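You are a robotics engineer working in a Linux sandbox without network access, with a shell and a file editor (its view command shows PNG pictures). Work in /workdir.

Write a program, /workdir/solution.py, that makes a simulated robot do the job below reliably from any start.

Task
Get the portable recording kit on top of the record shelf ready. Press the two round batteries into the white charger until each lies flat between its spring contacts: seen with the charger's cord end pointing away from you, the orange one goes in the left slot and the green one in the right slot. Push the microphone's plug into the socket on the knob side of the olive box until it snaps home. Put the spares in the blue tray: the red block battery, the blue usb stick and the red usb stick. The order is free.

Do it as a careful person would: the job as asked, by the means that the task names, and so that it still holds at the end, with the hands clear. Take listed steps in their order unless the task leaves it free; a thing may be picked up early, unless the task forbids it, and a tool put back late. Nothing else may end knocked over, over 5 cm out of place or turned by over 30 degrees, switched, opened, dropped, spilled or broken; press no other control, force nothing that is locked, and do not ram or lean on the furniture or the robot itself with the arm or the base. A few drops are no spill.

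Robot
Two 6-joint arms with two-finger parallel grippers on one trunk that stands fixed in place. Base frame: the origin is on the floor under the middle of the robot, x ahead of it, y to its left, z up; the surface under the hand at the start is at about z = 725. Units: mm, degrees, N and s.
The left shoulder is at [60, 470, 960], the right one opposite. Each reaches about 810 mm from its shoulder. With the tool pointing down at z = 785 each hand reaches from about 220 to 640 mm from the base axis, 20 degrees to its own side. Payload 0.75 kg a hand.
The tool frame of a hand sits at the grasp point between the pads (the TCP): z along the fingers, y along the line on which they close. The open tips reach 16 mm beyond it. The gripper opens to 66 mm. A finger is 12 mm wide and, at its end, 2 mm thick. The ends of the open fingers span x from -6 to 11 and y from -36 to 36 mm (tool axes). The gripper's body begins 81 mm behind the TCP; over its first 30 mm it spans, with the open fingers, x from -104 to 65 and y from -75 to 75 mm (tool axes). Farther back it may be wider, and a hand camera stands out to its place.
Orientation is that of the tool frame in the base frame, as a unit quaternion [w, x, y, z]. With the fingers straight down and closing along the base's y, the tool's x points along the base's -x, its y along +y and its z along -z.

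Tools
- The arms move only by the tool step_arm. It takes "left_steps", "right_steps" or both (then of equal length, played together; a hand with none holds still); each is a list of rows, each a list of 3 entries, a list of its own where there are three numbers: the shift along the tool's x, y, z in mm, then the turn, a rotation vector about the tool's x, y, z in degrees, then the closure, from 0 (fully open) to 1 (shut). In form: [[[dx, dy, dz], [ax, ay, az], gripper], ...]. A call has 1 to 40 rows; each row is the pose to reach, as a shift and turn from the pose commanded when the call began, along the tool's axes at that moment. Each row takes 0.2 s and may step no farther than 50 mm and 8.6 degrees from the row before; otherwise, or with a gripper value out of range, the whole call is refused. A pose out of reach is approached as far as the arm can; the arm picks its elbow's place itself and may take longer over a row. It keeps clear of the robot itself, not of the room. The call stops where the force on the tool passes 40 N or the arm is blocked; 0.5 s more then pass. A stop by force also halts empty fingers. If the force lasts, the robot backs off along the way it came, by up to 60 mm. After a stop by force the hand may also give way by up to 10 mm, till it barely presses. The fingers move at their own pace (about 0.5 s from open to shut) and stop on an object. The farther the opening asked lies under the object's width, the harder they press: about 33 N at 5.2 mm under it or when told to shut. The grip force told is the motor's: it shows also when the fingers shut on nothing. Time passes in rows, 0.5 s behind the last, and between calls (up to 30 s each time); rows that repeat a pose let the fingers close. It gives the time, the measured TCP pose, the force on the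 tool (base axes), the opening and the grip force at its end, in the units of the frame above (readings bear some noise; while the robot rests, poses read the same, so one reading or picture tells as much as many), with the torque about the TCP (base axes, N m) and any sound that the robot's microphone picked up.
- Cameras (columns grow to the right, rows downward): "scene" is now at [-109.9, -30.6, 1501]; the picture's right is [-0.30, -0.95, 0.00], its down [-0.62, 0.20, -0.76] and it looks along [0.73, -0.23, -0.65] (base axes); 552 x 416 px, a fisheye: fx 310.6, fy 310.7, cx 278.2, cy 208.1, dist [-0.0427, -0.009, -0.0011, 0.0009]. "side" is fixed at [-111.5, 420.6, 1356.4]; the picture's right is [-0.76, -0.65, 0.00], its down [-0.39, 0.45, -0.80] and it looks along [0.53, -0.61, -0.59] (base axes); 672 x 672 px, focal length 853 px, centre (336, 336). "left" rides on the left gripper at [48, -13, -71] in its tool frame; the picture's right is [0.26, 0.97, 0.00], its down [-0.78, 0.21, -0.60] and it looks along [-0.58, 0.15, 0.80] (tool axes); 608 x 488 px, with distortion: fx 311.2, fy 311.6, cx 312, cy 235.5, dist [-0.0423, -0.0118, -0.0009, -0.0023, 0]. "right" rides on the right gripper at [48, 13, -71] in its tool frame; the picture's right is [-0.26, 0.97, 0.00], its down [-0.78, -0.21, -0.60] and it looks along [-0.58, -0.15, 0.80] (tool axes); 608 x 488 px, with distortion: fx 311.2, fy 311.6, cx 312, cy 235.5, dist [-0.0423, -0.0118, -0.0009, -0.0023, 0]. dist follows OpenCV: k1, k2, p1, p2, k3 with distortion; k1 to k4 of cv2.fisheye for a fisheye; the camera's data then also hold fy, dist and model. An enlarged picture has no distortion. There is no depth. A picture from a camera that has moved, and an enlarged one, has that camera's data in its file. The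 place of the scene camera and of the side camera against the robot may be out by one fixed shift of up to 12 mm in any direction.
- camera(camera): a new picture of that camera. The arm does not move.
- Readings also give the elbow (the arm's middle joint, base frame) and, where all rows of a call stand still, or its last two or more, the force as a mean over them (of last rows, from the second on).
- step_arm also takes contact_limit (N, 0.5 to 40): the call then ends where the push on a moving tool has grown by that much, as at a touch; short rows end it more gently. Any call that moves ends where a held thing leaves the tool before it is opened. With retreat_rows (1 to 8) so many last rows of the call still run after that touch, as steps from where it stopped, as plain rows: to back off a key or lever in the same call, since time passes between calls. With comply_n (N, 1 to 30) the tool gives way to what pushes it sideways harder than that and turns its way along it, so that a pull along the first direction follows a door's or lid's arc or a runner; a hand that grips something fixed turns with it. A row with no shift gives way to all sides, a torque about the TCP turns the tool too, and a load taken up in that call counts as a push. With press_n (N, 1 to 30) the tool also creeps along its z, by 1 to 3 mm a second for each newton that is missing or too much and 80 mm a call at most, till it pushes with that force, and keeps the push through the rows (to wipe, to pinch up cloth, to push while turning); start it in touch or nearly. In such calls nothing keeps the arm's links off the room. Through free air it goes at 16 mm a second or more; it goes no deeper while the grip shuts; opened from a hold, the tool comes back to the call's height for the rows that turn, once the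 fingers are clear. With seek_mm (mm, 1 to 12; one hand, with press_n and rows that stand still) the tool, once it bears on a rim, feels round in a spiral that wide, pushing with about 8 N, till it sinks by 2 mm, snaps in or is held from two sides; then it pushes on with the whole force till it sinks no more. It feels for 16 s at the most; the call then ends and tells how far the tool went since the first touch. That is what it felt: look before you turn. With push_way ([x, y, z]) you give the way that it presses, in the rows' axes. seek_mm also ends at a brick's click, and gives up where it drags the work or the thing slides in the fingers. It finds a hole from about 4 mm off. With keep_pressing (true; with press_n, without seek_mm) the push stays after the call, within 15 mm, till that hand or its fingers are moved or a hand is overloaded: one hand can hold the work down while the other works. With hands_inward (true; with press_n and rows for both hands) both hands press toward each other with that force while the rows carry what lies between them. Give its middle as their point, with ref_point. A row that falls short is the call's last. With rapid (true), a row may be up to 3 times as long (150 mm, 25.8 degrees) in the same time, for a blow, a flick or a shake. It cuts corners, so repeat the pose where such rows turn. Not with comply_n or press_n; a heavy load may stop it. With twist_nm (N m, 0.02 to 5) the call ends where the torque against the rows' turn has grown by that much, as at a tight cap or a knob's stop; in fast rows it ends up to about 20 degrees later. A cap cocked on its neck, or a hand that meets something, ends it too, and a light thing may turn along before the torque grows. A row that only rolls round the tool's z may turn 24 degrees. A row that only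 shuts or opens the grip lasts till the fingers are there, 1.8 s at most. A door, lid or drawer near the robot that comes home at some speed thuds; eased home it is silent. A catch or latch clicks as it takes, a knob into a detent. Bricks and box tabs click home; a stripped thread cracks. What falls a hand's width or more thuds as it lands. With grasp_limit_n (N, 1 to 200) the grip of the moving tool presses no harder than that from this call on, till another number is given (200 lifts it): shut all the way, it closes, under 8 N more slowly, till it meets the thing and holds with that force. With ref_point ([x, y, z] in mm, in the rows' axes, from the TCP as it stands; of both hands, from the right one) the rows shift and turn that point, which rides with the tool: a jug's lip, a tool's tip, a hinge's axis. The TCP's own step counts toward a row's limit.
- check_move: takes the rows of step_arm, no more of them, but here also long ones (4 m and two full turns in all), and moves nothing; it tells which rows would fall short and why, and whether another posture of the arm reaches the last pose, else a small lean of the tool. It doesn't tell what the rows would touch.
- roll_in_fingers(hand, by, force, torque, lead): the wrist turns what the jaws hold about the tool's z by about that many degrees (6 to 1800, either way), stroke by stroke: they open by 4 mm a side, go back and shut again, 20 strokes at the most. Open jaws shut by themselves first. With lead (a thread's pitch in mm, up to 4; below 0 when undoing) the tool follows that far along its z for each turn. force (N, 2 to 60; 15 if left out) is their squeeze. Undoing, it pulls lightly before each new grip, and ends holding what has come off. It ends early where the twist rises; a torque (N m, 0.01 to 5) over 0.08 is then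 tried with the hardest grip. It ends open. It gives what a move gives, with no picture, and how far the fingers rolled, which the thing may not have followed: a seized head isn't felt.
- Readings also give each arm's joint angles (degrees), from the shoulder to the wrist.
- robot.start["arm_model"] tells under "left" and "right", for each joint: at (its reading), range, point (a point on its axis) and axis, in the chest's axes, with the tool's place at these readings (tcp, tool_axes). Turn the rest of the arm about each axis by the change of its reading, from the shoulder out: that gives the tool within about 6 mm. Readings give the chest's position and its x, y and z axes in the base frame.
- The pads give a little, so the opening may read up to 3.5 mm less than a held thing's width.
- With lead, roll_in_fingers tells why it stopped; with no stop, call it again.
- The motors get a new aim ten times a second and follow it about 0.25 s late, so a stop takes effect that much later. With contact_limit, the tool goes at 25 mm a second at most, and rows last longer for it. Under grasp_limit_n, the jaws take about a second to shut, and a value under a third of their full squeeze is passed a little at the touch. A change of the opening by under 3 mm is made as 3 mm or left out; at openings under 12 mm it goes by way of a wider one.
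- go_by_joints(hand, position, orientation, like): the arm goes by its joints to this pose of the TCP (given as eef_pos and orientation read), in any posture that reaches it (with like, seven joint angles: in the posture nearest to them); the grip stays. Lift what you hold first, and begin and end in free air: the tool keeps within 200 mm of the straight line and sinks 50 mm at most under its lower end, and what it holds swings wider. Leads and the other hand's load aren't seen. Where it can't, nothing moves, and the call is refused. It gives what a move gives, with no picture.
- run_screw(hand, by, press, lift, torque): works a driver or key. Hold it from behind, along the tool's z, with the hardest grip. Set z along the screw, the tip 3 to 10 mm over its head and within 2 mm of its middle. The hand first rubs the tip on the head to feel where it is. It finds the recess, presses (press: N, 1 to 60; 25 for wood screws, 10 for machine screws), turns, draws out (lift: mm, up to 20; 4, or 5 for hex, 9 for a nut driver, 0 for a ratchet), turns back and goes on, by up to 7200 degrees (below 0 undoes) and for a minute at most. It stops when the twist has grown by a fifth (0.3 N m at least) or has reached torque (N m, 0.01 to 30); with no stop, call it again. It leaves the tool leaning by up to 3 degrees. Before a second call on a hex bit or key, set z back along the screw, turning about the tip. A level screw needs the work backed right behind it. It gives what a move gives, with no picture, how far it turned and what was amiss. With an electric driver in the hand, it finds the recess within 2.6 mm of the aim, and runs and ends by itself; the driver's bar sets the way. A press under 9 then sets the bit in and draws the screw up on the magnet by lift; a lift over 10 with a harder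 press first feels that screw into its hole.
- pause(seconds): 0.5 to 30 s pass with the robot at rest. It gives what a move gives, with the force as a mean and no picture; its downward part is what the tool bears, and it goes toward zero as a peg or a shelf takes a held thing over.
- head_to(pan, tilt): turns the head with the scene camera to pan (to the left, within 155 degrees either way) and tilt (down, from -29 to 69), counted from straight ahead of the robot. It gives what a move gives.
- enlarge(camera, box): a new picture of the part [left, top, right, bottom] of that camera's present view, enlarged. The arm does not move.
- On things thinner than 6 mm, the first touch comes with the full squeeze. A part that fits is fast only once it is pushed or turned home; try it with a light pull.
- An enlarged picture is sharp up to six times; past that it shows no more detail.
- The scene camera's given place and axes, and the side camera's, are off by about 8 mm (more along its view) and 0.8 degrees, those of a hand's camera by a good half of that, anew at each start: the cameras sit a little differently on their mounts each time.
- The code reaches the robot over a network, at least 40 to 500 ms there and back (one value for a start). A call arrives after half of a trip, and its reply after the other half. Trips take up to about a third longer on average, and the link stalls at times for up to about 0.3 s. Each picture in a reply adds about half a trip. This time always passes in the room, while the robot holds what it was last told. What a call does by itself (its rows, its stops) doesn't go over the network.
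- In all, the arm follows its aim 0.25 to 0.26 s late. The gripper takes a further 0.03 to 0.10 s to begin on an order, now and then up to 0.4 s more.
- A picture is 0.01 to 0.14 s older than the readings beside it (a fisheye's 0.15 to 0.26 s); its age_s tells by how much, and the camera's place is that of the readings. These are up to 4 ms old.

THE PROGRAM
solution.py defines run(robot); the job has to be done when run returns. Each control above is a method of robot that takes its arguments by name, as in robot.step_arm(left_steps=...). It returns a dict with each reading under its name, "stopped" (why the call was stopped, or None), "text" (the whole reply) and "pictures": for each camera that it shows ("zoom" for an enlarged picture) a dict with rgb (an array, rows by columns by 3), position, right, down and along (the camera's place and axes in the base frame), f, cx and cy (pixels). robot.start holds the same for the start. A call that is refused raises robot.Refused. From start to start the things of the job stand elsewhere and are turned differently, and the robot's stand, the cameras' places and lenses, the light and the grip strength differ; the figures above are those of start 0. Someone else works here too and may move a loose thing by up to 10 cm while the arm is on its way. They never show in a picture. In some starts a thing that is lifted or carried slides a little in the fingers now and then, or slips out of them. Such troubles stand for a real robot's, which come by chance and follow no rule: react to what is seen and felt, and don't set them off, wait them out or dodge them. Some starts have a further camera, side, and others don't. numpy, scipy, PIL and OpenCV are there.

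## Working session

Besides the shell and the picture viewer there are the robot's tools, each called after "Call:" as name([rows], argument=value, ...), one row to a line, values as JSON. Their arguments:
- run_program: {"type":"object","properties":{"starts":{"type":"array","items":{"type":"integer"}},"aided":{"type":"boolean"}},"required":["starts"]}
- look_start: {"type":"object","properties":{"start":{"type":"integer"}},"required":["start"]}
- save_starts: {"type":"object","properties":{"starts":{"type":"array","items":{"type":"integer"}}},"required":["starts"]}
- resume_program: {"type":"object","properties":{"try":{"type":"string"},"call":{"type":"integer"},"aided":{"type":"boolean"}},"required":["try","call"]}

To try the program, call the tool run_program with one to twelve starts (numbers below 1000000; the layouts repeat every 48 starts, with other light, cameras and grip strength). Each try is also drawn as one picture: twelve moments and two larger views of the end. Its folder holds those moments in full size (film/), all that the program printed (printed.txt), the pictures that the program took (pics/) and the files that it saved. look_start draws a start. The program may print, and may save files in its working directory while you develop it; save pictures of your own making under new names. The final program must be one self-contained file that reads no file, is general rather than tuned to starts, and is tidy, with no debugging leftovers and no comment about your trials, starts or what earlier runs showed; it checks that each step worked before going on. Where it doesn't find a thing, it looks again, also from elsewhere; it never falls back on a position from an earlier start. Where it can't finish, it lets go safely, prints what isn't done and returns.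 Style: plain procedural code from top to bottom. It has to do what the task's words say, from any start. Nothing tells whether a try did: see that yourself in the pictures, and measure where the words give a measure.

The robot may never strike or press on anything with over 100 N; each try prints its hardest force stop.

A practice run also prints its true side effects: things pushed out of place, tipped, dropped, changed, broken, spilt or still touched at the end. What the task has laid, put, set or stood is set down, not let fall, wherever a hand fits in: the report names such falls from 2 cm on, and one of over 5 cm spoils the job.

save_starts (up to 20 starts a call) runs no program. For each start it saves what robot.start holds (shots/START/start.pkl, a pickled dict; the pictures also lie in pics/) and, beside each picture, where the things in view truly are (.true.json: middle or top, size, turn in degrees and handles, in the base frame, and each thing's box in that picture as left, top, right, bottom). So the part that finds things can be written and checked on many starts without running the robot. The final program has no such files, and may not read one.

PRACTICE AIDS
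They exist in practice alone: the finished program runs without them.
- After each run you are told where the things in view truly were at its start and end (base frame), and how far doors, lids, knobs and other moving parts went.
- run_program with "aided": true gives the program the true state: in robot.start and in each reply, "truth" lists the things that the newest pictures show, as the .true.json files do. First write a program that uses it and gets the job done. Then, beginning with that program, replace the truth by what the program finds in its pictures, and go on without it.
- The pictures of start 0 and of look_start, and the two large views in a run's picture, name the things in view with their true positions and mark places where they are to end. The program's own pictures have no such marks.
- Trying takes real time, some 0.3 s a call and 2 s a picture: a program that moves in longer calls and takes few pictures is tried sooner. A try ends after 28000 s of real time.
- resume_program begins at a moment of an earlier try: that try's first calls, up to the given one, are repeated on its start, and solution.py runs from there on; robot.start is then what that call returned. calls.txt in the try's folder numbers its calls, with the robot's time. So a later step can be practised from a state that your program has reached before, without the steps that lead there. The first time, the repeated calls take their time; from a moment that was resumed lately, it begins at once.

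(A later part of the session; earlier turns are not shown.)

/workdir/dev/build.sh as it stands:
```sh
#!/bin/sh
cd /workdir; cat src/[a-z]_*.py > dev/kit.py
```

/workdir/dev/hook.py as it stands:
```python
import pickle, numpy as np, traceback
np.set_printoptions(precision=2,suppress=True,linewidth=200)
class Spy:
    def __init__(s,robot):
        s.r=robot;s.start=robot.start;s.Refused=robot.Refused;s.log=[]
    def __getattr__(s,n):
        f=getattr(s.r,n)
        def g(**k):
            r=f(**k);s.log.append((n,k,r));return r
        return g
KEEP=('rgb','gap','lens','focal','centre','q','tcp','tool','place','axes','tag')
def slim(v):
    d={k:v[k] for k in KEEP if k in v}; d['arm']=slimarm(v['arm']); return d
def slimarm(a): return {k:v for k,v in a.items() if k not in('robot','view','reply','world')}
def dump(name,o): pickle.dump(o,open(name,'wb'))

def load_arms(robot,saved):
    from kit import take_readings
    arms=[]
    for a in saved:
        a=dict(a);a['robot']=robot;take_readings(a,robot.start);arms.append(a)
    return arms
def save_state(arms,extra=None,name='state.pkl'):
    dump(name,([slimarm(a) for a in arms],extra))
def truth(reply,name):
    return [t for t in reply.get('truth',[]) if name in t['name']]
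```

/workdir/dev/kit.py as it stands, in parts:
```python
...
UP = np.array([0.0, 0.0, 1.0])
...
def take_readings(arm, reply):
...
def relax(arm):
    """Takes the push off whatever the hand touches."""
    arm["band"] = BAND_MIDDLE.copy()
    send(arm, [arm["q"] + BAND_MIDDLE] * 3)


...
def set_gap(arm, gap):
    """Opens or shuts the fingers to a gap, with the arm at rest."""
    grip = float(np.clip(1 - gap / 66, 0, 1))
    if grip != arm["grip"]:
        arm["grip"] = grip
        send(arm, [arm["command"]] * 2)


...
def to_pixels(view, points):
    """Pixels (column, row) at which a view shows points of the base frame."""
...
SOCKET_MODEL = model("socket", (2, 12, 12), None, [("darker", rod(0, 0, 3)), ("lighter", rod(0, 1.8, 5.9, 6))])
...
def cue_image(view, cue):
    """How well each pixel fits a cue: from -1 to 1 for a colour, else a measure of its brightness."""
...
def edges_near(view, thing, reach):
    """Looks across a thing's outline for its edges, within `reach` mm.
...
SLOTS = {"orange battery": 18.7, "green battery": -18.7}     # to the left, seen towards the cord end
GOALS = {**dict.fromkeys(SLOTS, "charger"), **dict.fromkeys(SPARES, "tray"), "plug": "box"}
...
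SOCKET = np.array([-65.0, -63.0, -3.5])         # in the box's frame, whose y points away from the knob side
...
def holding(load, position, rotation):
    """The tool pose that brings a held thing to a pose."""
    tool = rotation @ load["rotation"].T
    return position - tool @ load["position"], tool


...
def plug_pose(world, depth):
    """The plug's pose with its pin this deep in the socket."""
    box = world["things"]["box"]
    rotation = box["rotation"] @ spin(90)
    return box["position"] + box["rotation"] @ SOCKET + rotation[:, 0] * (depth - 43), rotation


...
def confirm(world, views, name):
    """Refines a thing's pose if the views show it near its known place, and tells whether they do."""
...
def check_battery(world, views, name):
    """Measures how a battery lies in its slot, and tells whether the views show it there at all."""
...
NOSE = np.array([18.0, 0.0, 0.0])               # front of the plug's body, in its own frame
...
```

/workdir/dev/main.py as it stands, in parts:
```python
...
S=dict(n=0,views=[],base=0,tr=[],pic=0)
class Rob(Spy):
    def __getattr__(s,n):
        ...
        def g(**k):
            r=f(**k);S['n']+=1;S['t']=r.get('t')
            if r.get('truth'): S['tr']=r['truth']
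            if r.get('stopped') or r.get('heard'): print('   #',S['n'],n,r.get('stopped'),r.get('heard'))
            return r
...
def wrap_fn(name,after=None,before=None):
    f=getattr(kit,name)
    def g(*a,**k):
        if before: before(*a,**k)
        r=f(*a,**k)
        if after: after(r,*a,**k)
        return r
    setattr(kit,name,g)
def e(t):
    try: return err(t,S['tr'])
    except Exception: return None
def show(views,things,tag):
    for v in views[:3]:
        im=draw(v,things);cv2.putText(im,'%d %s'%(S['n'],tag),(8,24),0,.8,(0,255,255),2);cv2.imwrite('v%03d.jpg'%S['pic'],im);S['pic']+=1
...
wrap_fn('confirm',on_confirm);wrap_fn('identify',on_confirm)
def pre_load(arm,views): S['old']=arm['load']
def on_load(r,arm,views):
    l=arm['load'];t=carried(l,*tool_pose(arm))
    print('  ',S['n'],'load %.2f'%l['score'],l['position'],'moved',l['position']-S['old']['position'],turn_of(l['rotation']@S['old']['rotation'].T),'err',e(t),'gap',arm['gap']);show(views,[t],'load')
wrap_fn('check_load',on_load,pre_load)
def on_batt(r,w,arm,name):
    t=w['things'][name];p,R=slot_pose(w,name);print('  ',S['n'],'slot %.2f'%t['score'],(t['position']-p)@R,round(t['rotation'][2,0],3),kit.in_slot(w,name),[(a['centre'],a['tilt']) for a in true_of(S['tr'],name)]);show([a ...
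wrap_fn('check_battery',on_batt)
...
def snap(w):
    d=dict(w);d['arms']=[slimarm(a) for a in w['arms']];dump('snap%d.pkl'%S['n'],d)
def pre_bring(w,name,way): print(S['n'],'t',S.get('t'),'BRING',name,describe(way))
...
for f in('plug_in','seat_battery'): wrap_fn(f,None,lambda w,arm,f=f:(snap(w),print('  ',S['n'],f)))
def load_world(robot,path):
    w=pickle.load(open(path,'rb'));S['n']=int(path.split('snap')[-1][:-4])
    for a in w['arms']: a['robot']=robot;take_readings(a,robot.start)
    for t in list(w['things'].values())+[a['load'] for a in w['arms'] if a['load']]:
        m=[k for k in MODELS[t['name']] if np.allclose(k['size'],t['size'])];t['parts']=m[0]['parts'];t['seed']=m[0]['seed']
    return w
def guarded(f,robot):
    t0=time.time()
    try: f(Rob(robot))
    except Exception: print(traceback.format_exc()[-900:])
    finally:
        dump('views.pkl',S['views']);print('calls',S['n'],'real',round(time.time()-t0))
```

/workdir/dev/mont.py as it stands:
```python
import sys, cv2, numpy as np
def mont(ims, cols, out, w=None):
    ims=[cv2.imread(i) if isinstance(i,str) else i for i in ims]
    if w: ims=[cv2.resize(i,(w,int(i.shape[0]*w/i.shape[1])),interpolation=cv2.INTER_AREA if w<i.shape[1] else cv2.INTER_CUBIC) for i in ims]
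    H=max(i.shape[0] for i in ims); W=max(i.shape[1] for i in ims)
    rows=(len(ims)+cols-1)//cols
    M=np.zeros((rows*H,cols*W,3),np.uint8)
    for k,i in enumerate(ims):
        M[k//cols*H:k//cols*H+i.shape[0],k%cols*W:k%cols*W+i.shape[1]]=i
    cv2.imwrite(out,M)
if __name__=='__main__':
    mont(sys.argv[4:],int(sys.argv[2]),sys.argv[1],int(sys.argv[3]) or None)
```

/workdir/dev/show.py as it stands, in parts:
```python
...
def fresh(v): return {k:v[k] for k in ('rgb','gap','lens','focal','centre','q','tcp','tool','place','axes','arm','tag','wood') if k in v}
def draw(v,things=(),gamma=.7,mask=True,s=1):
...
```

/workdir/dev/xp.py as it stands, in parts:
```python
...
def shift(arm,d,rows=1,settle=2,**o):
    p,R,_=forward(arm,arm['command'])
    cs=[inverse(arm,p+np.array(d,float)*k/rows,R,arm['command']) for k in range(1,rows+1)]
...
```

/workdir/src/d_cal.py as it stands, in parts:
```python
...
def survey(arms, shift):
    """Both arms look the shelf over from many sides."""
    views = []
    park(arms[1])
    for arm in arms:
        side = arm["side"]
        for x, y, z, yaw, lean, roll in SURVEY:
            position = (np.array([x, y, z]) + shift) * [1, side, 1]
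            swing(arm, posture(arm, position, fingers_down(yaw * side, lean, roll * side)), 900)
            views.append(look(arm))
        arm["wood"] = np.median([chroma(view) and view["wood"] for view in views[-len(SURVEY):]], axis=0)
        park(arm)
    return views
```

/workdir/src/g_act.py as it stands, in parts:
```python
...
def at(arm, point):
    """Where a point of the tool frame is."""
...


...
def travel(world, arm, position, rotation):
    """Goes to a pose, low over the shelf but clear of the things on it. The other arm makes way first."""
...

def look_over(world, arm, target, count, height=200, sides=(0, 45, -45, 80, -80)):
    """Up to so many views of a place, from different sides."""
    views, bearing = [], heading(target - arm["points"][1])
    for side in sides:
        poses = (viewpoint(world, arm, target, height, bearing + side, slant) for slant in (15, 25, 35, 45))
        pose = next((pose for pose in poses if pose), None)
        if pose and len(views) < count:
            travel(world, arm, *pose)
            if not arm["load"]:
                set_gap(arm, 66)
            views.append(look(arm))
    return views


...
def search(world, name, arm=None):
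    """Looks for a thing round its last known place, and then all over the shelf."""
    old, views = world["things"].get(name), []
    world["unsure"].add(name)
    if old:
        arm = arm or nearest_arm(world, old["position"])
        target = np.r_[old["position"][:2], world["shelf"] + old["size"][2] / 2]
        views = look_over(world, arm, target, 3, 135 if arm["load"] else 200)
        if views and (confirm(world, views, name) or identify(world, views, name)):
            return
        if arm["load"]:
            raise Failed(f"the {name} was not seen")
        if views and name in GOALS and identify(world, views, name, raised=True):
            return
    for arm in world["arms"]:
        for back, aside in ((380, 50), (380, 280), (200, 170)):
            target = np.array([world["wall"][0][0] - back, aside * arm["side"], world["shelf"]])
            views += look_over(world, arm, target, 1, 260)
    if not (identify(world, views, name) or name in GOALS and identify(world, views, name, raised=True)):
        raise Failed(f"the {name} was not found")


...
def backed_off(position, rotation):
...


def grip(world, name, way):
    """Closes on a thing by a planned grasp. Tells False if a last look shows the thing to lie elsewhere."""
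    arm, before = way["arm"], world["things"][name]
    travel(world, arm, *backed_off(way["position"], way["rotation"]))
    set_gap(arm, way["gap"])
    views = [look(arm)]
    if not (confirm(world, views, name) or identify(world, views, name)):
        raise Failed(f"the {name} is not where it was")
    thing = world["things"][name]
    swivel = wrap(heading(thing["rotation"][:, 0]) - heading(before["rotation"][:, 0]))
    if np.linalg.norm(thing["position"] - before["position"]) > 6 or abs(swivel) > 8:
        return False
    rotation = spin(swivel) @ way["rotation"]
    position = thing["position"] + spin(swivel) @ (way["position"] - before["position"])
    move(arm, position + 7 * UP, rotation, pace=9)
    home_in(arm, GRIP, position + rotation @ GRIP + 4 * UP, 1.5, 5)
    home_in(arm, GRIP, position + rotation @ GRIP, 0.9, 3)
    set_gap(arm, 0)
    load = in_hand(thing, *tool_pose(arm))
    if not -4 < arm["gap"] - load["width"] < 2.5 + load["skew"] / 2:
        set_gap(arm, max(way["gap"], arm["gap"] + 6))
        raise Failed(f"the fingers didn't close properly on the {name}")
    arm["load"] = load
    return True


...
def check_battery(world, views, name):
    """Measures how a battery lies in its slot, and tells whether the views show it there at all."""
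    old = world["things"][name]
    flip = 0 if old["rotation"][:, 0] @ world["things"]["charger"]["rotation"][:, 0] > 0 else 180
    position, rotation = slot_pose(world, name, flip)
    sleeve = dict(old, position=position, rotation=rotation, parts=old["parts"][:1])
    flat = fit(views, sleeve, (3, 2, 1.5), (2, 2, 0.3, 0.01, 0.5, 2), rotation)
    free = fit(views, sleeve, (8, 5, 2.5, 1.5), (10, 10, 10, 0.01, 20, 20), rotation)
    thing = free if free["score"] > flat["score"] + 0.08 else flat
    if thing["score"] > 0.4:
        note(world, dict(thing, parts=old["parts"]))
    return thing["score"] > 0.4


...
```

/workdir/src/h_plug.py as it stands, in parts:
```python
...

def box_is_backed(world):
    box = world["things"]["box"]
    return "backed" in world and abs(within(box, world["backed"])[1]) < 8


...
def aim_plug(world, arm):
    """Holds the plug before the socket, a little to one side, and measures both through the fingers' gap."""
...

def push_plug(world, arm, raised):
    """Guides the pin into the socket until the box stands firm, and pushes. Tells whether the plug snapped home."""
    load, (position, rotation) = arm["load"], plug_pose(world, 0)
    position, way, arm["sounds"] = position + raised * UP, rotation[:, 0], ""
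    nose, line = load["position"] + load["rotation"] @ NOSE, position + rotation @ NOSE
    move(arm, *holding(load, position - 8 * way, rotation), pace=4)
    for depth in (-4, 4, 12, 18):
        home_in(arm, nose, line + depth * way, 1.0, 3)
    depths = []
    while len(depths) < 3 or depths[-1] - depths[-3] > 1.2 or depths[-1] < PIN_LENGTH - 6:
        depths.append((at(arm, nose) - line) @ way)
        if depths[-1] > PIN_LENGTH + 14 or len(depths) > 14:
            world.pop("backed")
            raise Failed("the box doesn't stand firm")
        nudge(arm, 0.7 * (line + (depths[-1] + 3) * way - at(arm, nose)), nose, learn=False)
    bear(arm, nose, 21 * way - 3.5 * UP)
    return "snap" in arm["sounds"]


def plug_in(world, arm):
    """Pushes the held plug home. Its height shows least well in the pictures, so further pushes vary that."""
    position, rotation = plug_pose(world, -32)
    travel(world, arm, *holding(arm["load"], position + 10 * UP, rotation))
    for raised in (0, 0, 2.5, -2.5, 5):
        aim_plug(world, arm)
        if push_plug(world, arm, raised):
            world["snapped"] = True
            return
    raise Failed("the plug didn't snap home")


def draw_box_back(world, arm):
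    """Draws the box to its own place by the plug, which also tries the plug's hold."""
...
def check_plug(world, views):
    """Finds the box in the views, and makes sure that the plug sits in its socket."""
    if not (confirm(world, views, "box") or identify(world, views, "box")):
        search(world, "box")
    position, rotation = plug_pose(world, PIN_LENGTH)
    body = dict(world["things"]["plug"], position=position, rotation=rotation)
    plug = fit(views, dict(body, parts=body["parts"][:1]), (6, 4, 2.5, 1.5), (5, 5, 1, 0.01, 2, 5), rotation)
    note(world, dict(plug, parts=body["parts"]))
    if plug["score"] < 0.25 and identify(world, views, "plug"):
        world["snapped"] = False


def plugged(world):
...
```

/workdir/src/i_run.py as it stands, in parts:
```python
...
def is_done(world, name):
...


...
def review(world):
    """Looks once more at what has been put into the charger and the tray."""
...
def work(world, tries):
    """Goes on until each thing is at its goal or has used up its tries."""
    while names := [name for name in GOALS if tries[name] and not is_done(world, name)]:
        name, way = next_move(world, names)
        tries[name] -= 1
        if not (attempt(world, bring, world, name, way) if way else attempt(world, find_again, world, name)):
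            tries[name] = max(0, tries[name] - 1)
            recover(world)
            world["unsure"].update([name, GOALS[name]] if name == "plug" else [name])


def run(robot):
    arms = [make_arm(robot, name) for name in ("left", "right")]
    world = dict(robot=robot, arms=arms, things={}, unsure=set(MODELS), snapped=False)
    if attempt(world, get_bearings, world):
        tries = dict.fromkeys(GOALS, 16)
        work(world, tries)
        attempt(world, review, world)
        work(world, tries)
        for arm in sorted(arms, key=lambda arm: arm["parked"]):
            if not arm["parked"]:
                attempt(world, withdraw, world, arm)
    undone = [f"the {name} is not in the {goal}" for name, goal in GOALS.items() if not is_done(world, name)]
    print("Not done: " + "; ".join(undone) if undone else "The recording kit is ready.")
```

```bash
cd /workdir && python3 - <<'E'
def sub(path,old,new,count=1):
    s=open(path).read(); assert old in s,(path,old); open(path,'w').write(s.replace(old,new,count))
g,h,i='src/g_act.py','src/h_plug.py','src/i_run.py'
sub(g,'''    travel(world, arm, *backed_off(way["position"], way["rotation"]))
    set_gap(arm, way["gap"])
''','''    if way["gap"] < arm["gap"]:
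        set_gap(arm, way["gap"])
    travel(world, arm, *backed_off(way["position"], way["rotation"]))
    set_gap(arm, way["gap"])
''')
sub(g,'''target, 3, 135 if''','''target, 2, 135 if''')
sub(g,'''def look_over(world, arm, target, count, height=200, sides=(0, 45, -45, 80, -80)):''','''def look_over(world, arm, target, count, height=200):''')
sub(g,'''for side in sides:''','''for side in (0, 45, -45, 80, -80):''')
sub(h,'''def box_is_backed(world):''','''def snapped(world):
    return any("snap" in arm["sounds"] for arm in world["arms"])


def box_is_backed(world):''')
sub(h,''', and pushes. Tells whether the plug snapped home."""''',''', and then pushes hard."""''')
sub(h,'''    position, way, arm["sounds"] = position + raised * UP, rotation[:, 0], ""
''','''    position, way = position + raised * UP, rotation[:, 0]
''')
sub(h,'''    return "snap" in arm["sounds"]
''','')
sub(h,'''        if push_plug(world, arm, raised):
            world["snapped"] = True
''','''        push_plug(world, arm, raised)
        if snapped(world):
''')
sub(h,'''        world["snapped"] = False
''','''        for arm in world["arms"]:
            arm["sounds"] = ""
''')
for p in (h,i):
    s=open(p).read().replace('world["snapped"]','snapped(world)');open(p,'w').write(s)
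sub(i,', snapped=False)',')')
sub(i,'''for arm in sorted(arms, key=lambda arm: arm["parked"]):''','for arm in arms:')
sub(i,'''world["unsure"].update([name, GOALS[name]] if name == "plug" else [name])''','''world["unsure"].update([name, GOALS[name]])''')
m='dev/main.py'
sub(m,'def pre_load(arm,views)','def pre_load(w,arm,views)')
sub(m,'def on_load(r,arm,views)','def on_load(r,w,arm,views)')
sub(m,"'gap',arm['gap']);show(views,[t],'load')","'gap',arm['gap']);show(views[-1:],[t],'load')")
sub(m,"def on_batt(r,w,arm,name):","def on_batt(r,w,views,name):")
sub(m,"show([arm['view']],[t],'slot')","show(views,[t],'slot')")
sub(m,"    d=dict(w);d['arms']","    d=dict(w);d.pop('robot',0);d['arms']")
sub(m,"    for a in w['arms']: a['robot']=robot;take_readings(a,robot.start)","    w['robot']=robot;w.setdefault('unsure',set())\n    for a in w['arms']: a['robot']=robot;a.setdefault('sounds','');take_readings(a,robot.start)")
sub(m,"def load_world(",'''def tru(*keys): return [(x['centre'],x['yaw'],x['tilt']) for k in keys for x in S['tr'] if k in x['name'] and 'centre' in x]
def on_aim(r,w,arm):
    b=w['things']['box'];p,R=plug_pose(w,0);t=dict(SOCKET_MODEL,position=b['position']+b['rotation']@SOCKET,rotation=R)
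    print('  ',S['n'],'socket',t['position'],tru('input socket'));show([S['zoom']],[t],'socket')
wrap_fn('aim_plug',on_aim)
wrap_fn('look_closer',lambda v,*a:S.update(zoom=v))
def pre_bear(arm,point,force):
    if abs(force[2])<5: print('  ',S['n'],'push',at(arm,point),tru('microphone plug','input socket'))
def on_bear(r,arm,point,force):
    if abs(force[2])<5: print('  ',S['n'],'pushed',at(arm,point),tru('microphone plug','input socket'))
wrap_fn('bear',on_bear,pre_bear)
def on_plug(r,w,views):
    t=w['things']['plug'];print('  ',S['n'],'plug sits %.2f'%t['score'],e(t),kit.plugged(w));show(views,[t],'plug')
wrap_fn('check_plug',on_plug)
def load_world(''')
sub(m,"S['t']=r.get('t')","S['t']=r.get('t',S.get('t'))")
sub(m,"    finally:\n","    finally:\n        print('t',S.get('t'))\n")
E
sh dev/build.sh
cat > solution.py <<'E'
import sys
sys.path.insert(0,'/workdir/dev')
from main import *
def job(robot):
    w=load_world(robot,'/workdir/runs/028_start0/snap226.pkl')
    w['home']=w["box's place"];w['backed']=w['things']['box']['position']
    arm=w['arms'][1]
    position, rotation = plug_pose(w, -32)
    kit.travel(w, arm, *holding(arm["load"], position + 10 * UP, rotation))
    for raised in (4.5,-3.5,3,-2,0):
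        kit.aim_plug(w, arm)
        kit.push_plug(w, arm, raised)
        if snapped(w): break
    kit.draw_box_back(w,arm)
    kit.review(w)
    print([kit.is_done(w,n) for n in GOALS])
def run(robot):
    guarded(job,robot)
E
```

```text
(no output)
```

Call:
resume_program(try="028_start0", call=226, aided=true)

```text
start 0: the program ran to its end; ended at 649 s after 87 calls; force stops 3, the hardest at 40 N; side effects: none; picture: runs/035_start0/film.png
truly, at the start (base frame, mm): rechargeable battery middle [361.0, -87.0, 732.0], turned 101.0 degrees; first charger slot top [449.0, -57.0, 743.0], turned 90.0 degrees; rechargeable battery middle [301.0, -62.0, 732.0], turned 154.0 degrees; second charger slot top [411.0, -57.0, 743.0], turned 90.0 degrees; usb stick middle [351.0, 140.0, 729.0], turned 90.0 degrees; blue battery tray middle [451.0, 119.0, 732.0], turned -109.0 degrees; usb stick middle [571.0, 70.0, 729.0], turned 90.0 degrees; block battery middle [293.0, 178.0, 749.0], turned -24.0 degrees; microphone plug middle [358.0, -200.0, 731.0], turned 90.0 degrees; interface input socket middle [457.0, -164.0, 748.0], turned -90.0 degrees; battery charger middle [430.0, -50.0, 739.0], turned 180.0 degrees; interface gain knob middle [449.0, -200.0, 748.0], turned to 135.0 degrees (shut 0.0, open 270.0); interface volume knob middle [449.0, -280.0, 753.0], turned to 135.0 degrees (shut 0.0, open 270.0); olive audio interface middle [520.0, -230.0, 751.0], turned -90.0 degrees; microphone cord middle [419.0, -322.0, 742.0]; charger mains cord middle [542.0, -115.0, 729.0]
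truly, at the end (base frame, mm): rechargeable battery middle [448.0, -59.0, 750.0], turned -89.0 degrees; first charger slot top [449.0, -59.0, 743.0], turned 90.0 degrees; rechargeable battery middle [412.0, -59.0, 750.0], turned -90.0 degrees; second charger slot top [411.0, -59.0, 743.0], turned 90.0 degrees; usb stick middle [442.0, 84.0, 733.0], turned -109.0 degrees; blue battery tray middle [451.0, 119.0, 732.0], turned -109.0 degrees; usb stick middle [465.0, 153.0, 733.0], turned -108.0 degrees; block battery middle [465.0, 117.0, 753.0], turned 131.0 degrees; microphone plug middle [437.0, -161.0, 748.0], turned -87.0 degrees; interface input socket middle [457.0, -160.0, 748.0], turned -87.0 degrees; battery charger middle [430.0, -52.0, 739.0], turned -180.0 degrees; charger mains plug middle [594.0, -50.0, 736.0], turned 90.0 degrees; microphone cord middle [404.0, -326.0, 740.0]; headphones middle [450.0, 410.0, 762.0], turned 90.0 degrees; charger mains cord middle [543.0, -115.0, 729.0]; interface volume knob middle [455.0, -276.0, 752.0], turned to 135.0 degrees (shut 0.0, open 270.0)
truly, parts that move: interface gain knob turns from 0 (shut) to 270 (open) degrees: 135 at the start, 135 to 135 on the way, 135 at the end; interface volume knob turns from 0 (shut) to 270 (open) degrees: 135 at the start, 135 to 135 on the way, 135 at the end
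, 90)]
   247 push [ 518.32 -162.9   749.65] [([501.0, -164.0, 750.0], -88.0, 89), ([521.0, -163.0, 747.0], -88.0, 90)]
   # 248 step_arm stopped in row 5 (right hand): the force on the tool passed its limit at 40 N (the readings are from after the stop); the commanded pose is now the measured one None
   249 pushed [ 519.91 -160.52  751.05] [([503.0, -162.0, 751.0], -90.0, 89), ([523.0, -161.0, 747.0], -90.0, 90)]
   252 load 0.54 [ 0.22 -0.08 12.88] moved [-0.06 -0.06 -0.46] [ 0.08 -0.15  0.34] err [-1.3   0.58  0.02 -0.05] gap 10.5
   252 socket [ 519.53 -160.72  747.28] [([523.0, -161.0, 747.0], -90.0, 90)]
   269 push [ 520.19 -160.69  741.68] [([503.0, -162.0, 741.0], -88.0, 90), ([523.0, -161.0, 747.0], -90.0, 90)]
   # 270 step_arm stopped in row 4 (right hand): the force on the tool passed its limit at 40 N (the readings are from after the stop); the commanded pose is now the measured one None
   271 pushed [ 520.3  -159.49  741.51] [([503.0, -160.0, 741.0], -89.0, 90), ([522.0, -161.0, 747.0], -90.0, 90)]
   274 load 0.61 [-0.06 -0.1  12.59] moved [-0.27 -0.02 -0.29] [0.03 0.21 0.09] err [-0.85  0.11  0.22 -0.83] gap 10.5
   274 socket [ 519.89 -160.69  747.28] [([523.0, -161.0, 747.0], -90.0, 90)]
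   290 push [ 520.25 -160.39  749.2 ] [([503.0, -161.0, 748.0], -88.0, 91), ([523.0, -161.0, 747.0], -90.0, 90)]
   # 291 step_arm stopped in row 4 (right hand): the force on the tool passed its limit at 40 N (the readings are from after the stop); the commanded pose is now the measured one snap
   292 pushed [ 520.1  -159.81  747.68] [([503.0, -161.0, 747.0], -90.0, 90), ([522.0, -161.0, 747.0], -90.0, 90)]
   302 see box True 0.62 0.15 [ 519.22 -221.41  750.78] [-3.78  0.59 -0.22  0.18]
   302 plug sits 0.55 [-0.57  2.95 -0.65  0.37] True
   306 see charger True 0.88 0.09 [428.59 -51.85 739.28] [-1.41  0.15  0.28  0.28]
   306 slot 0.48 [-0.01  0.79  0.  ] 0.0 True [([448.0, -59.0, 750.0], 0), ([412.0, -59.0, 750.0], 0)]
   306 slot 0.87 [ 0.3   0.58 -0.01] 0.0 True [([448.0, -59.0, 750.0], 0), ([412.0, -59.0, 750.0], 0)]
   313 see tray True 0.91 0.15 [449.18 120.06 731.78] [-1.82  1.06 -0.22 -0.12]
   313 see red usb stick True 0.89 0.15 [463.83 154.41 730.78] [-1.17  1.41 -2.22 -1.18]
   313 see blue usb stick True 0.89 0.16 [440.4   84.42 730.78] [-1.6   0.42 -2.22  0.78]
   313 see block battery True 0.85 0.15 [463.94 118.27 749.28] [-1.06  1.27 -3.72 -0.54]
[np.True_, np.True_, np.True_, np.True_, np.True_, np.True_]
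t 648.9
calls 313 real 276
```

```bash
cd /workdir && cat > solution.py <<'E'
import sys
sys.path.insert(0,'/workdir/dev')
from main import *
def job(robot):
    w=load_world(robot,'/workdir/runs/028_start0/snap226.pkl')
    w['home']=w["box's place"];w['backed']=w['things']['box']['position']
    arm=w['arms'][1]
    position, rotation = plug_pose(w, -32)
    kit.travel(w, arm, *holding(arm["load"], position + 10 * UP, rotation))
    kit.bear=lambda a,p,f:relax(a)
    def on(r,a,shift,point,**k):
        p,R=plug_pose(w,0);print((at(a,point)-p-R@NOSE)@R,'asked',shift@R,(a['command']-a['q'])[:3])
    wrap_fn('nudge',on)
    for raised in (0,0,0):
        kit.aim_plug(w, arm)
        kit.push_plug(w, arm, raised)
def run(robot):
    guarded(job,robot)
E
cat > dev/t26.py <<'E'
from show import *
V=[v for v in pickle.load(open('runs/035_start0/views.pkl','rb')) if 303<=v['n']<=306]
ims=[]
for v in V:
    v=fresh(v);p=to_pixels(v,np.array([430,-55,750.])).astype(int);sl=np.s_[max(p[1]-100,0):p[1]+100,max(p[0]-110,0):p[0]+110]
    a=draw(v,[],mask=False)[sl];c=cv2.cvtColor((cue_image(v,'orange')*127+128).astype(np.uint8),cv2.COLOR_GRAY2BGR)[sl]
    ims.append(cv2.resize(np.vstack([a,c]),(660,1200)))
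cv2.imwrite('/tmp/m.png',np.hstack(ims))
E
python3 dev/t26.py
```

```text
(no output)
```

View /tmp/m.png

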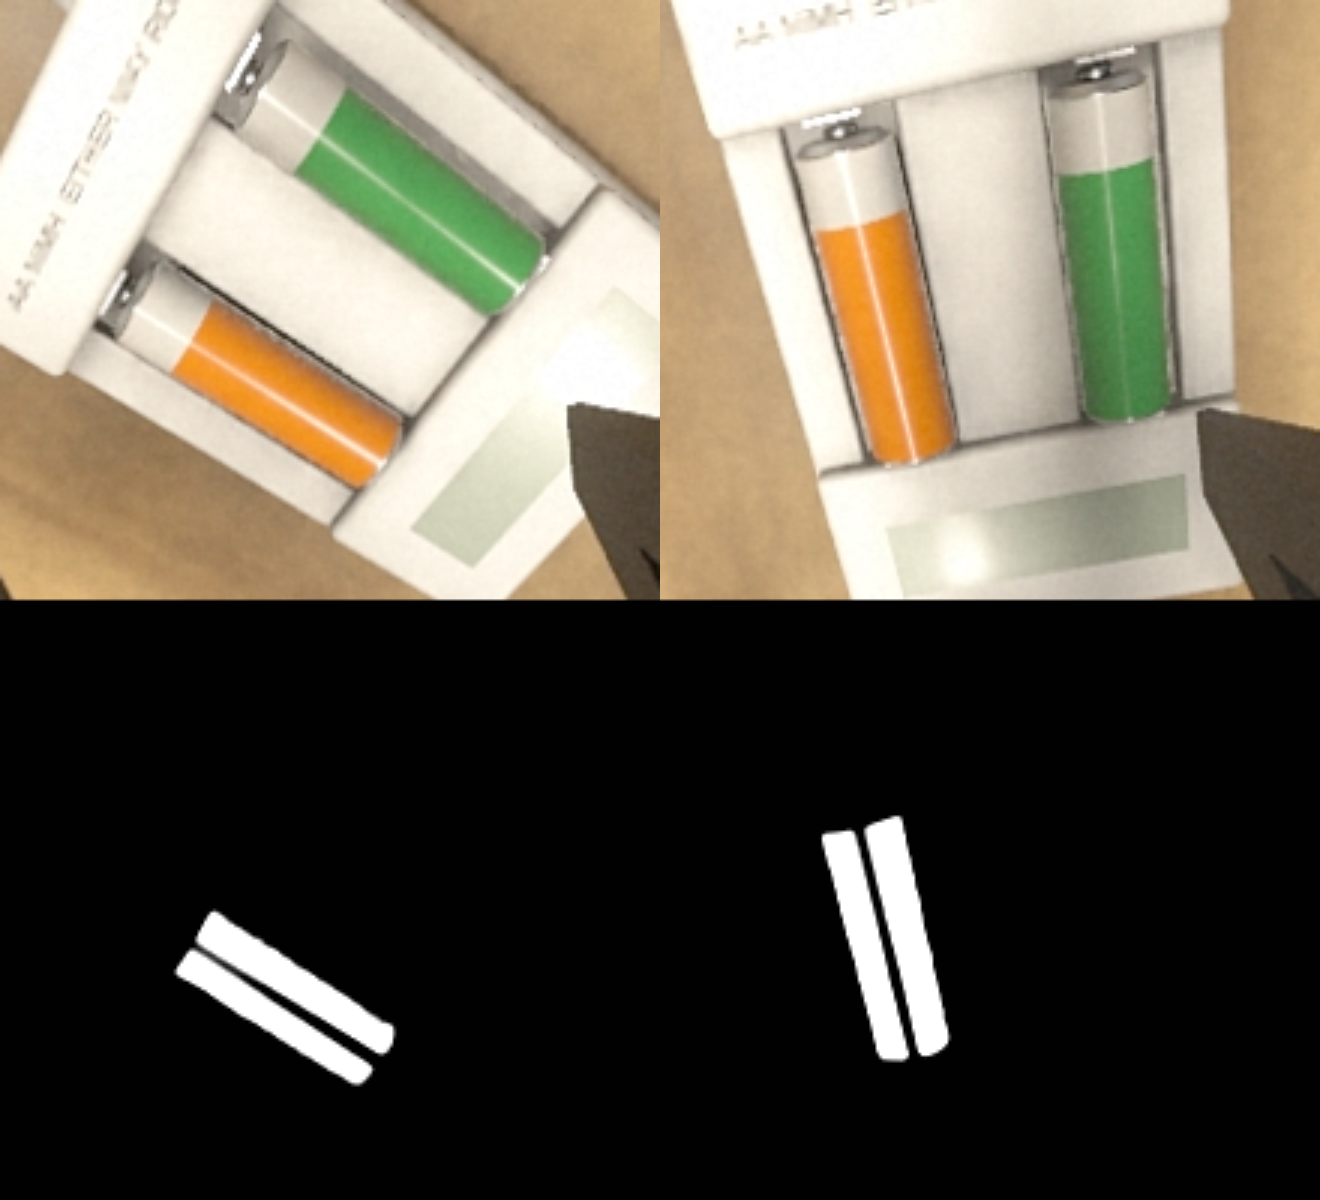

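Call:
resume_program(try="028_start0", call=226, aided=true)

```text
start 0: the program ran to its end; ended at 592 s after 61 calls; force stops 0; side effects: interface was pushed out of place; mic plug is still touched; picture: runs/036_start0/film.png
truly, at the start (base frame, mm): rechargeable battery middle [361.0, -87.0, 732.0], turned 101.0 degrees; first charger slot top [449.0, -57.0, 743.0], turned 90.0 degrees; rechargeable battery middle [301.0, -62.0, 732.0], turned 154.0 degrees; second charger slot top [411.0, -57.0, 743.0], turned 90.0 degrees; usb stick middle [351.0, 140.0, 729.0], turned 90.0 degrees; blue battery tray middle [451.0, 119.0, 732.0], turned -109.0 degrees; usb stick middle [571.0, 70.0, 729.0], turned 90.0 degrees; block battery middle [293.0, 178.0, 749.0], turned -24.0 degrees; microphone plug middle [358.0, -200.0, 731.0], turned 90.0 degrees; interface input socket middle [457.0, -164.0, 748.0], turned -90.0 degrees; battery charger middle [430.0, -50.0, 739.0], turned 180.0 degrees; interface gain knob middle [449.0, -200.0, 748.0], turned to 135.0 degrees (shut 0.0, open 270.0); interface volume knob middle [449.0, -280.0, 753.0], turned to 135.0 degrees (shut 0.0, open 270.0); olive audio interface middle [520.0, -230.0, 751.0], turned -90.0 degrees; microphone cord middle [419.0, -322.0, 742.0]; charger mains cord middle [542.0, -115.0, 729.0]
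truly, at the end (base frame, mm): rechargeable battery middle [448.0, -59.0, 750.0], turned -89.0 degrees; first charger slot top [449.0, -59.0, 743.0], turned 90.0 degrees; rechargeable battery middle [412.0, -59.0, 750.0], turned -90.0 degrees; second charger slot top [411.0, -59.0, 743.0], turned 90.0 degrees; usb stick middle [442.0, 84.0, 733.0], turned -109.0 degrees; blue battery tray middle [451.0, 119.0, 732.0], turned -109.0 degrees; usb stick middle [465.0, 153.0, 733.0], turned -108.0 degrees; block battery middle [465.0, 117.0, 753.0], turned 131.0 degrees; microphone plug middle [500.0, -163.0, 747.0], turned -88.0 degrees; interface input socket middle [522.0, -162.0, 747.0], turned -89.0 degrees; interface gain knob middle [514.0, -198.0, 747.0], turned to 135.0 degrees (shut 0.0, open 270.0); charger mains cord middle [544.0, -116.0, 729.0]; olive audio interface middle [585.0, -227.0, 751.0], turned -89.0 degrees; interface volume knob middle [515.0, -278.0, 752.0], turned to 135.0 degrees (shut 0.0, open 270.0); battery charger middle [430.0, -52.0, 739.0], turned -180.0 degrees; charger mains plug middle [594.0, -50.0, 736.0], turned 90.0 degrees
truly, parts that move: interface gain knob turns from 0 (shut) to 270 (open) degrees: 135 at the start, 135 to 135 on the way, 135 at the end; interface volume knob turns from 0 (shut) to 270 (open) degrees: 135 at the start, 135 to 135 on the way, 135 at the end
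.62 -0.57] asked [ 2.1  -0.2  -0.01] [-0.37 -0.36 -0.86]
[24.33  0.81 -0.77] asked [ 2.1  -0.43  0.4 ] [-0.51 -0.39 -0.94]
[24.56  1.01 -0.94] asked [ 2.1  -0.57  0.54] [-0.66 -0.36 -1.11]
   251 load 0.61 [ 0.36 -0.03 13.31] moved [-0.07 -0.   -0.01] [ 0.02 -0.2   0.1 ] err [-0.98  0.66 -0.82 -0.84] gap 10.5
   251 socket [ 517.8  -163.01  747.28] [([521.0, -163.0, 747.0], -89.0, 90)]
[-4.77  1.19  0.49] asked [ 3.6  -0.59 -1.03] [-0.36 -0.21 -0.73]
[-3.58  0.2   0.46] asked [ 0.62 -0.95 -0.39] [-0.31 -0.21 -0.66]
[ 2.65 -0.22  0.31] asked [ 6.06 -0.16 -0.36] [-0.25 -0.11 -0.92]
[ 3.54 -0.14 -0.15] asked [ 1.08  0.18 -0.24] [-0.26 -0.13 -0.92]
[8.85 0.16 0.33] asked [6.77 0.11 0.12] [-0.37  0.   -1.08]
[11.41 -0.15 -0.38] asked [ 2.52 -0.13 -0.27] [-0.34 -0.05 -1.08]
[18.06  0.03 -1.28] asked [5.27 0.12 0.3 ] [-0.24 -0.37 -0.72]
[18.17 -0.06 -0.13] asked [-0.05 -0.02  1.02] [-0.23 -0.64 -0.7 ]
[20.05  0.24  0.07] asked [2.1  0.04 0.09] [-0.26 -0.35 -0.71]
[21.86  0.03  0.48] asked [ 2.1  -0.17 -0.05] [-0.24 -0.26 -0.79]
[23.71  0.05  0.07] asked [ 2.1  -0.02 -0.34] [-0.24 -0.29 -0.72]
[23.87  0.16 -0.09] asked [ 2.1  -0.04 -0.05] [-0.35 -0.15 -0.98]
[24.11  0.84 -0.79] asked [ 2.1  -0.11  0.06] [-0.49 -0.19 -1.01]
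[24.22  0.92 -0.82] asked [ 2.1  -0.59  0.55] [-0.66 -0.2  -1.03]
   270 load 0.58 [ 0.37 -0.04 13.33] moved [ 0.01 -0.01  0.02] [0.06 0.14 0.26] err [-0.99  0.65 -0.7  -0.05] gap 10.5
   270 socket [ 517.82 -163.16  747.28] [([521.0, -163.0, 747.0], -89.0, 90)]
[-4.3   0.46  0.2 ] asked [ 1.48 -1.06 -1.02] [-0.15 -0.45 -0.38]
[ 0.95 -0.06 -0.47] asked [ 6.64 -0.37 -0.16] [-0.24 -0.44 -0.46]
[ 2.88 -0.16  0.49] asked [2.44 0.05 0.38] [-0.27 -0.29 -0.65]
[4.04 0.22 0.07] asked [ 0.9   0.13 -0.39] [-0.25 -0.33 -0.59]
[ 9.77 -1.55 -0.36] asked [ 6.37 -0.18 -0.05] [-0.16 -0.18 -0.99]
[11.47 -0.36  0.28] asked [1.78 1.24 0.28] [-0.17 -0.13 -0.99]
[16.15  0.77 -1.58] asked [ 5.22  0.29 -0.22] [-0.26 -0.37 -0.87]
[18.42  1.03  0.5 ] asked [ 1.48 -0.62  1.26] [-0.27 -0.5  -0.52]
[16.57 -1.42 -1.55] asked [-0.34 -0.82 -0.4 ] [-0.18 -1.54  0.08]
[18.84 -1.43 -0.34] asked [2.1  1.   1.09] [-0.17 -0.32 -0.92]
[22.67  0.97 -0.06] asked [2.1  1.   0.24] [-0.26 -0.51 -0.61]
[23.91  0.68 -0.13] asked [ 2.1  -0.68  0.05] [-0.35 -0.34 -0.9 ]
[24.05  0.87 -0.7 ] asked [ 2.1  -0.47  0.09] [-0.52 -0.36 -0.95]
[24.34  1.06 -0.78] asked [ 2.1  -0.61  0.49] [-0.66 -0.36 -1.01]
[25.01  1.41 -0.86] asked [ 2.1  -0.74  0.55] [-0.75 -0.44 -0.89]
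t 591.9
calls 287 real 174
```

```bash
cd /workdir && cat > dev/t26.py <<'E'
from show import *
V=[fresh(v) for v in pickle.load(open('runs/035_start0/views.pkl','rb')) if 303<=v['n']<=306]
w=pickle.load(open('runs/028_start0/snap226.pkl','rb'));w['unsure']=set()
confirm(w,V,'charger')
ims=[]
for name in SLOTS:
    check_battery(w,V,name);t=w['things'][name];print(t['score'])
    for v in V:
        E=edges_near(v,dict(t,parts=t['parts'][:1]),1.5)[0];print(np.round(E[::3,6],1))
        p=to_pixels(v,t['position']).astype(int)*4
        ims.append(draw(v,[t],mask=False,s=4)[p[1]-250:p[1]+250,p[0]-250:p[0]+250])
cv2.imwrite('/tmp/m.png',np.hstack(ims))
E
python3 dev/t26.py
```

```text
0.4797979797979798
[ 0.  -0.7 -0.6 -0.7 -0.6  0.  -0.7 -0.8 -0.7 -0.5 -0.6 -0.5 -0.4 -0.4 -0.6 -0.7 -0.3 -0.2 -0.8 -0.7 -1.2 -1.7 -1.7 -1.7 -1.7 -1.7 -1.7 -1.7 -1.7 -1.7 -1.7 -1.7]
[ 0.   0.  -0.2 -0.6 -0.2 -0.5 -0.1 -0.2 -0.1  0.   0.  -0.   0.   0.2  0.2  0.3 -0.1 -0.4 -1.7 -1.2 -1.6 -1.7 -1.7 -1.7 -1.7 -1.7 -1.7 -1.7 -1.7 -1.7 -1.7 -1.7]
0.8737373737373737
[ 0.  -0.5 -0.4 -0.4 -0.4  0.  -0.7 -0.8 -0.8 -0.7 -0.7 -0.6 -0.7 -0.7 -0.8 -0.7 -0.7 -0.3 -0.  -0.2  0.  -0.1 -0.2 -0.2 -0.2 -0.2 -0.1 -0.2 -0.2 -0.1 -0.2 -0.6]
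[ 0.  -0.3 -0.1  0.   0.   0.  -0.9 -0.8 -0.9 -0.9 -0.8 -0.7 -0.8 -0.7 -0.9 -0.8 -0.6 -0.6 -0.4 -0.5 -0.5 -0.1 -0.2 -0.1 -0.1 -0.  -0.   0.   0.  -0.1 -0.  -0.9]
```

View /tmp/m.png

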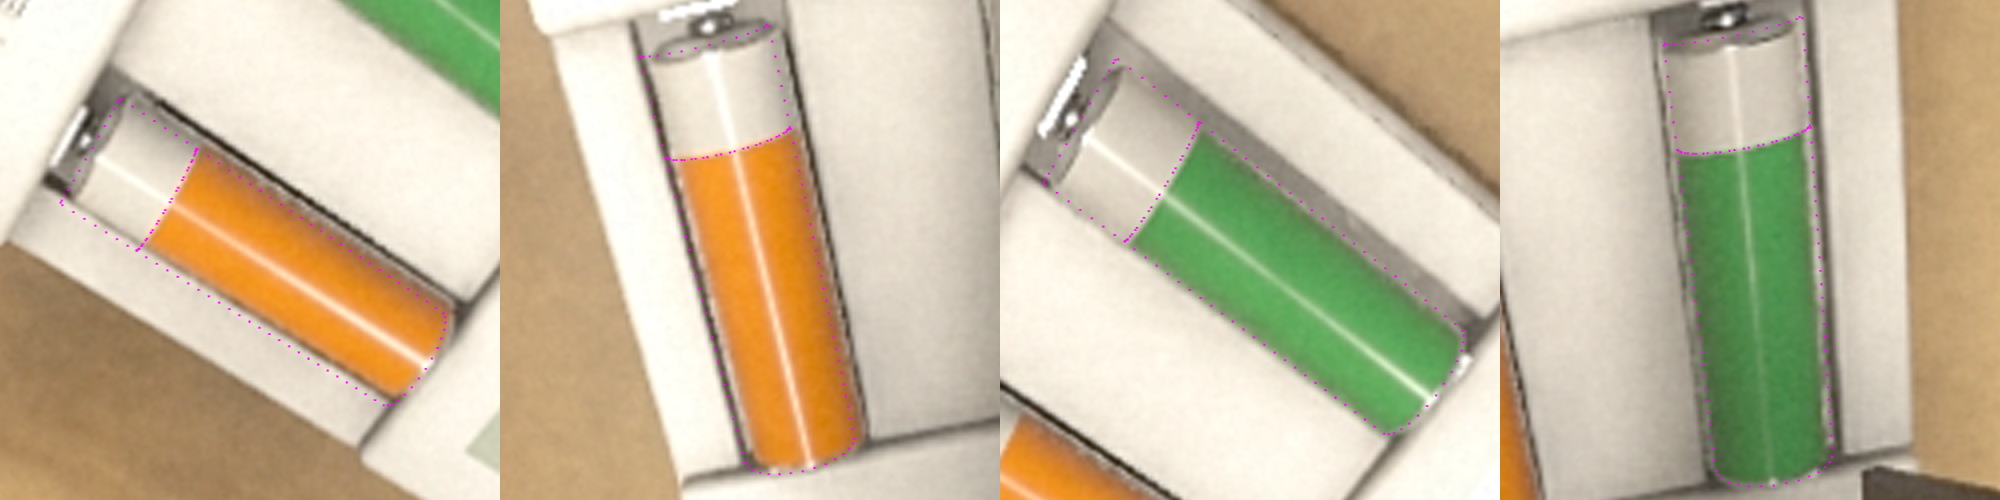

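```bash
cd /workdir && python3 - <<'E'
def sub(path,old,new,count=1):
    s=open(path).read(); assert old in s,(path,old); open(path,'w').write(s.replace(old,new,count))
sub('src/g_act.py','''    sleeve = dict(old, position=position, rotation=rotation, parts=old["parts"][:1])
''','''    # The white charger shines on the battery's flanks, so that less of them shows the colour.
    sleeve = dict(old, position=position, rotation=rotation, parts=[(old["seed"][0], ("sleeve", -24.3, 12.5, 6.3))])
''')
E
sh dev/build.sh; python3 dev/t26.py | grep -v '^\['
cat > dev/full.py <<'E'
import sys
sys.path.insert(0,'/workdir/dev')
from main import *
import builtins,io
def run(robot):
    guarded(kit.run,robot)
E
cp dev/full.py solution.py
```

```text
0.873015873015873
0.9368421052631579
```

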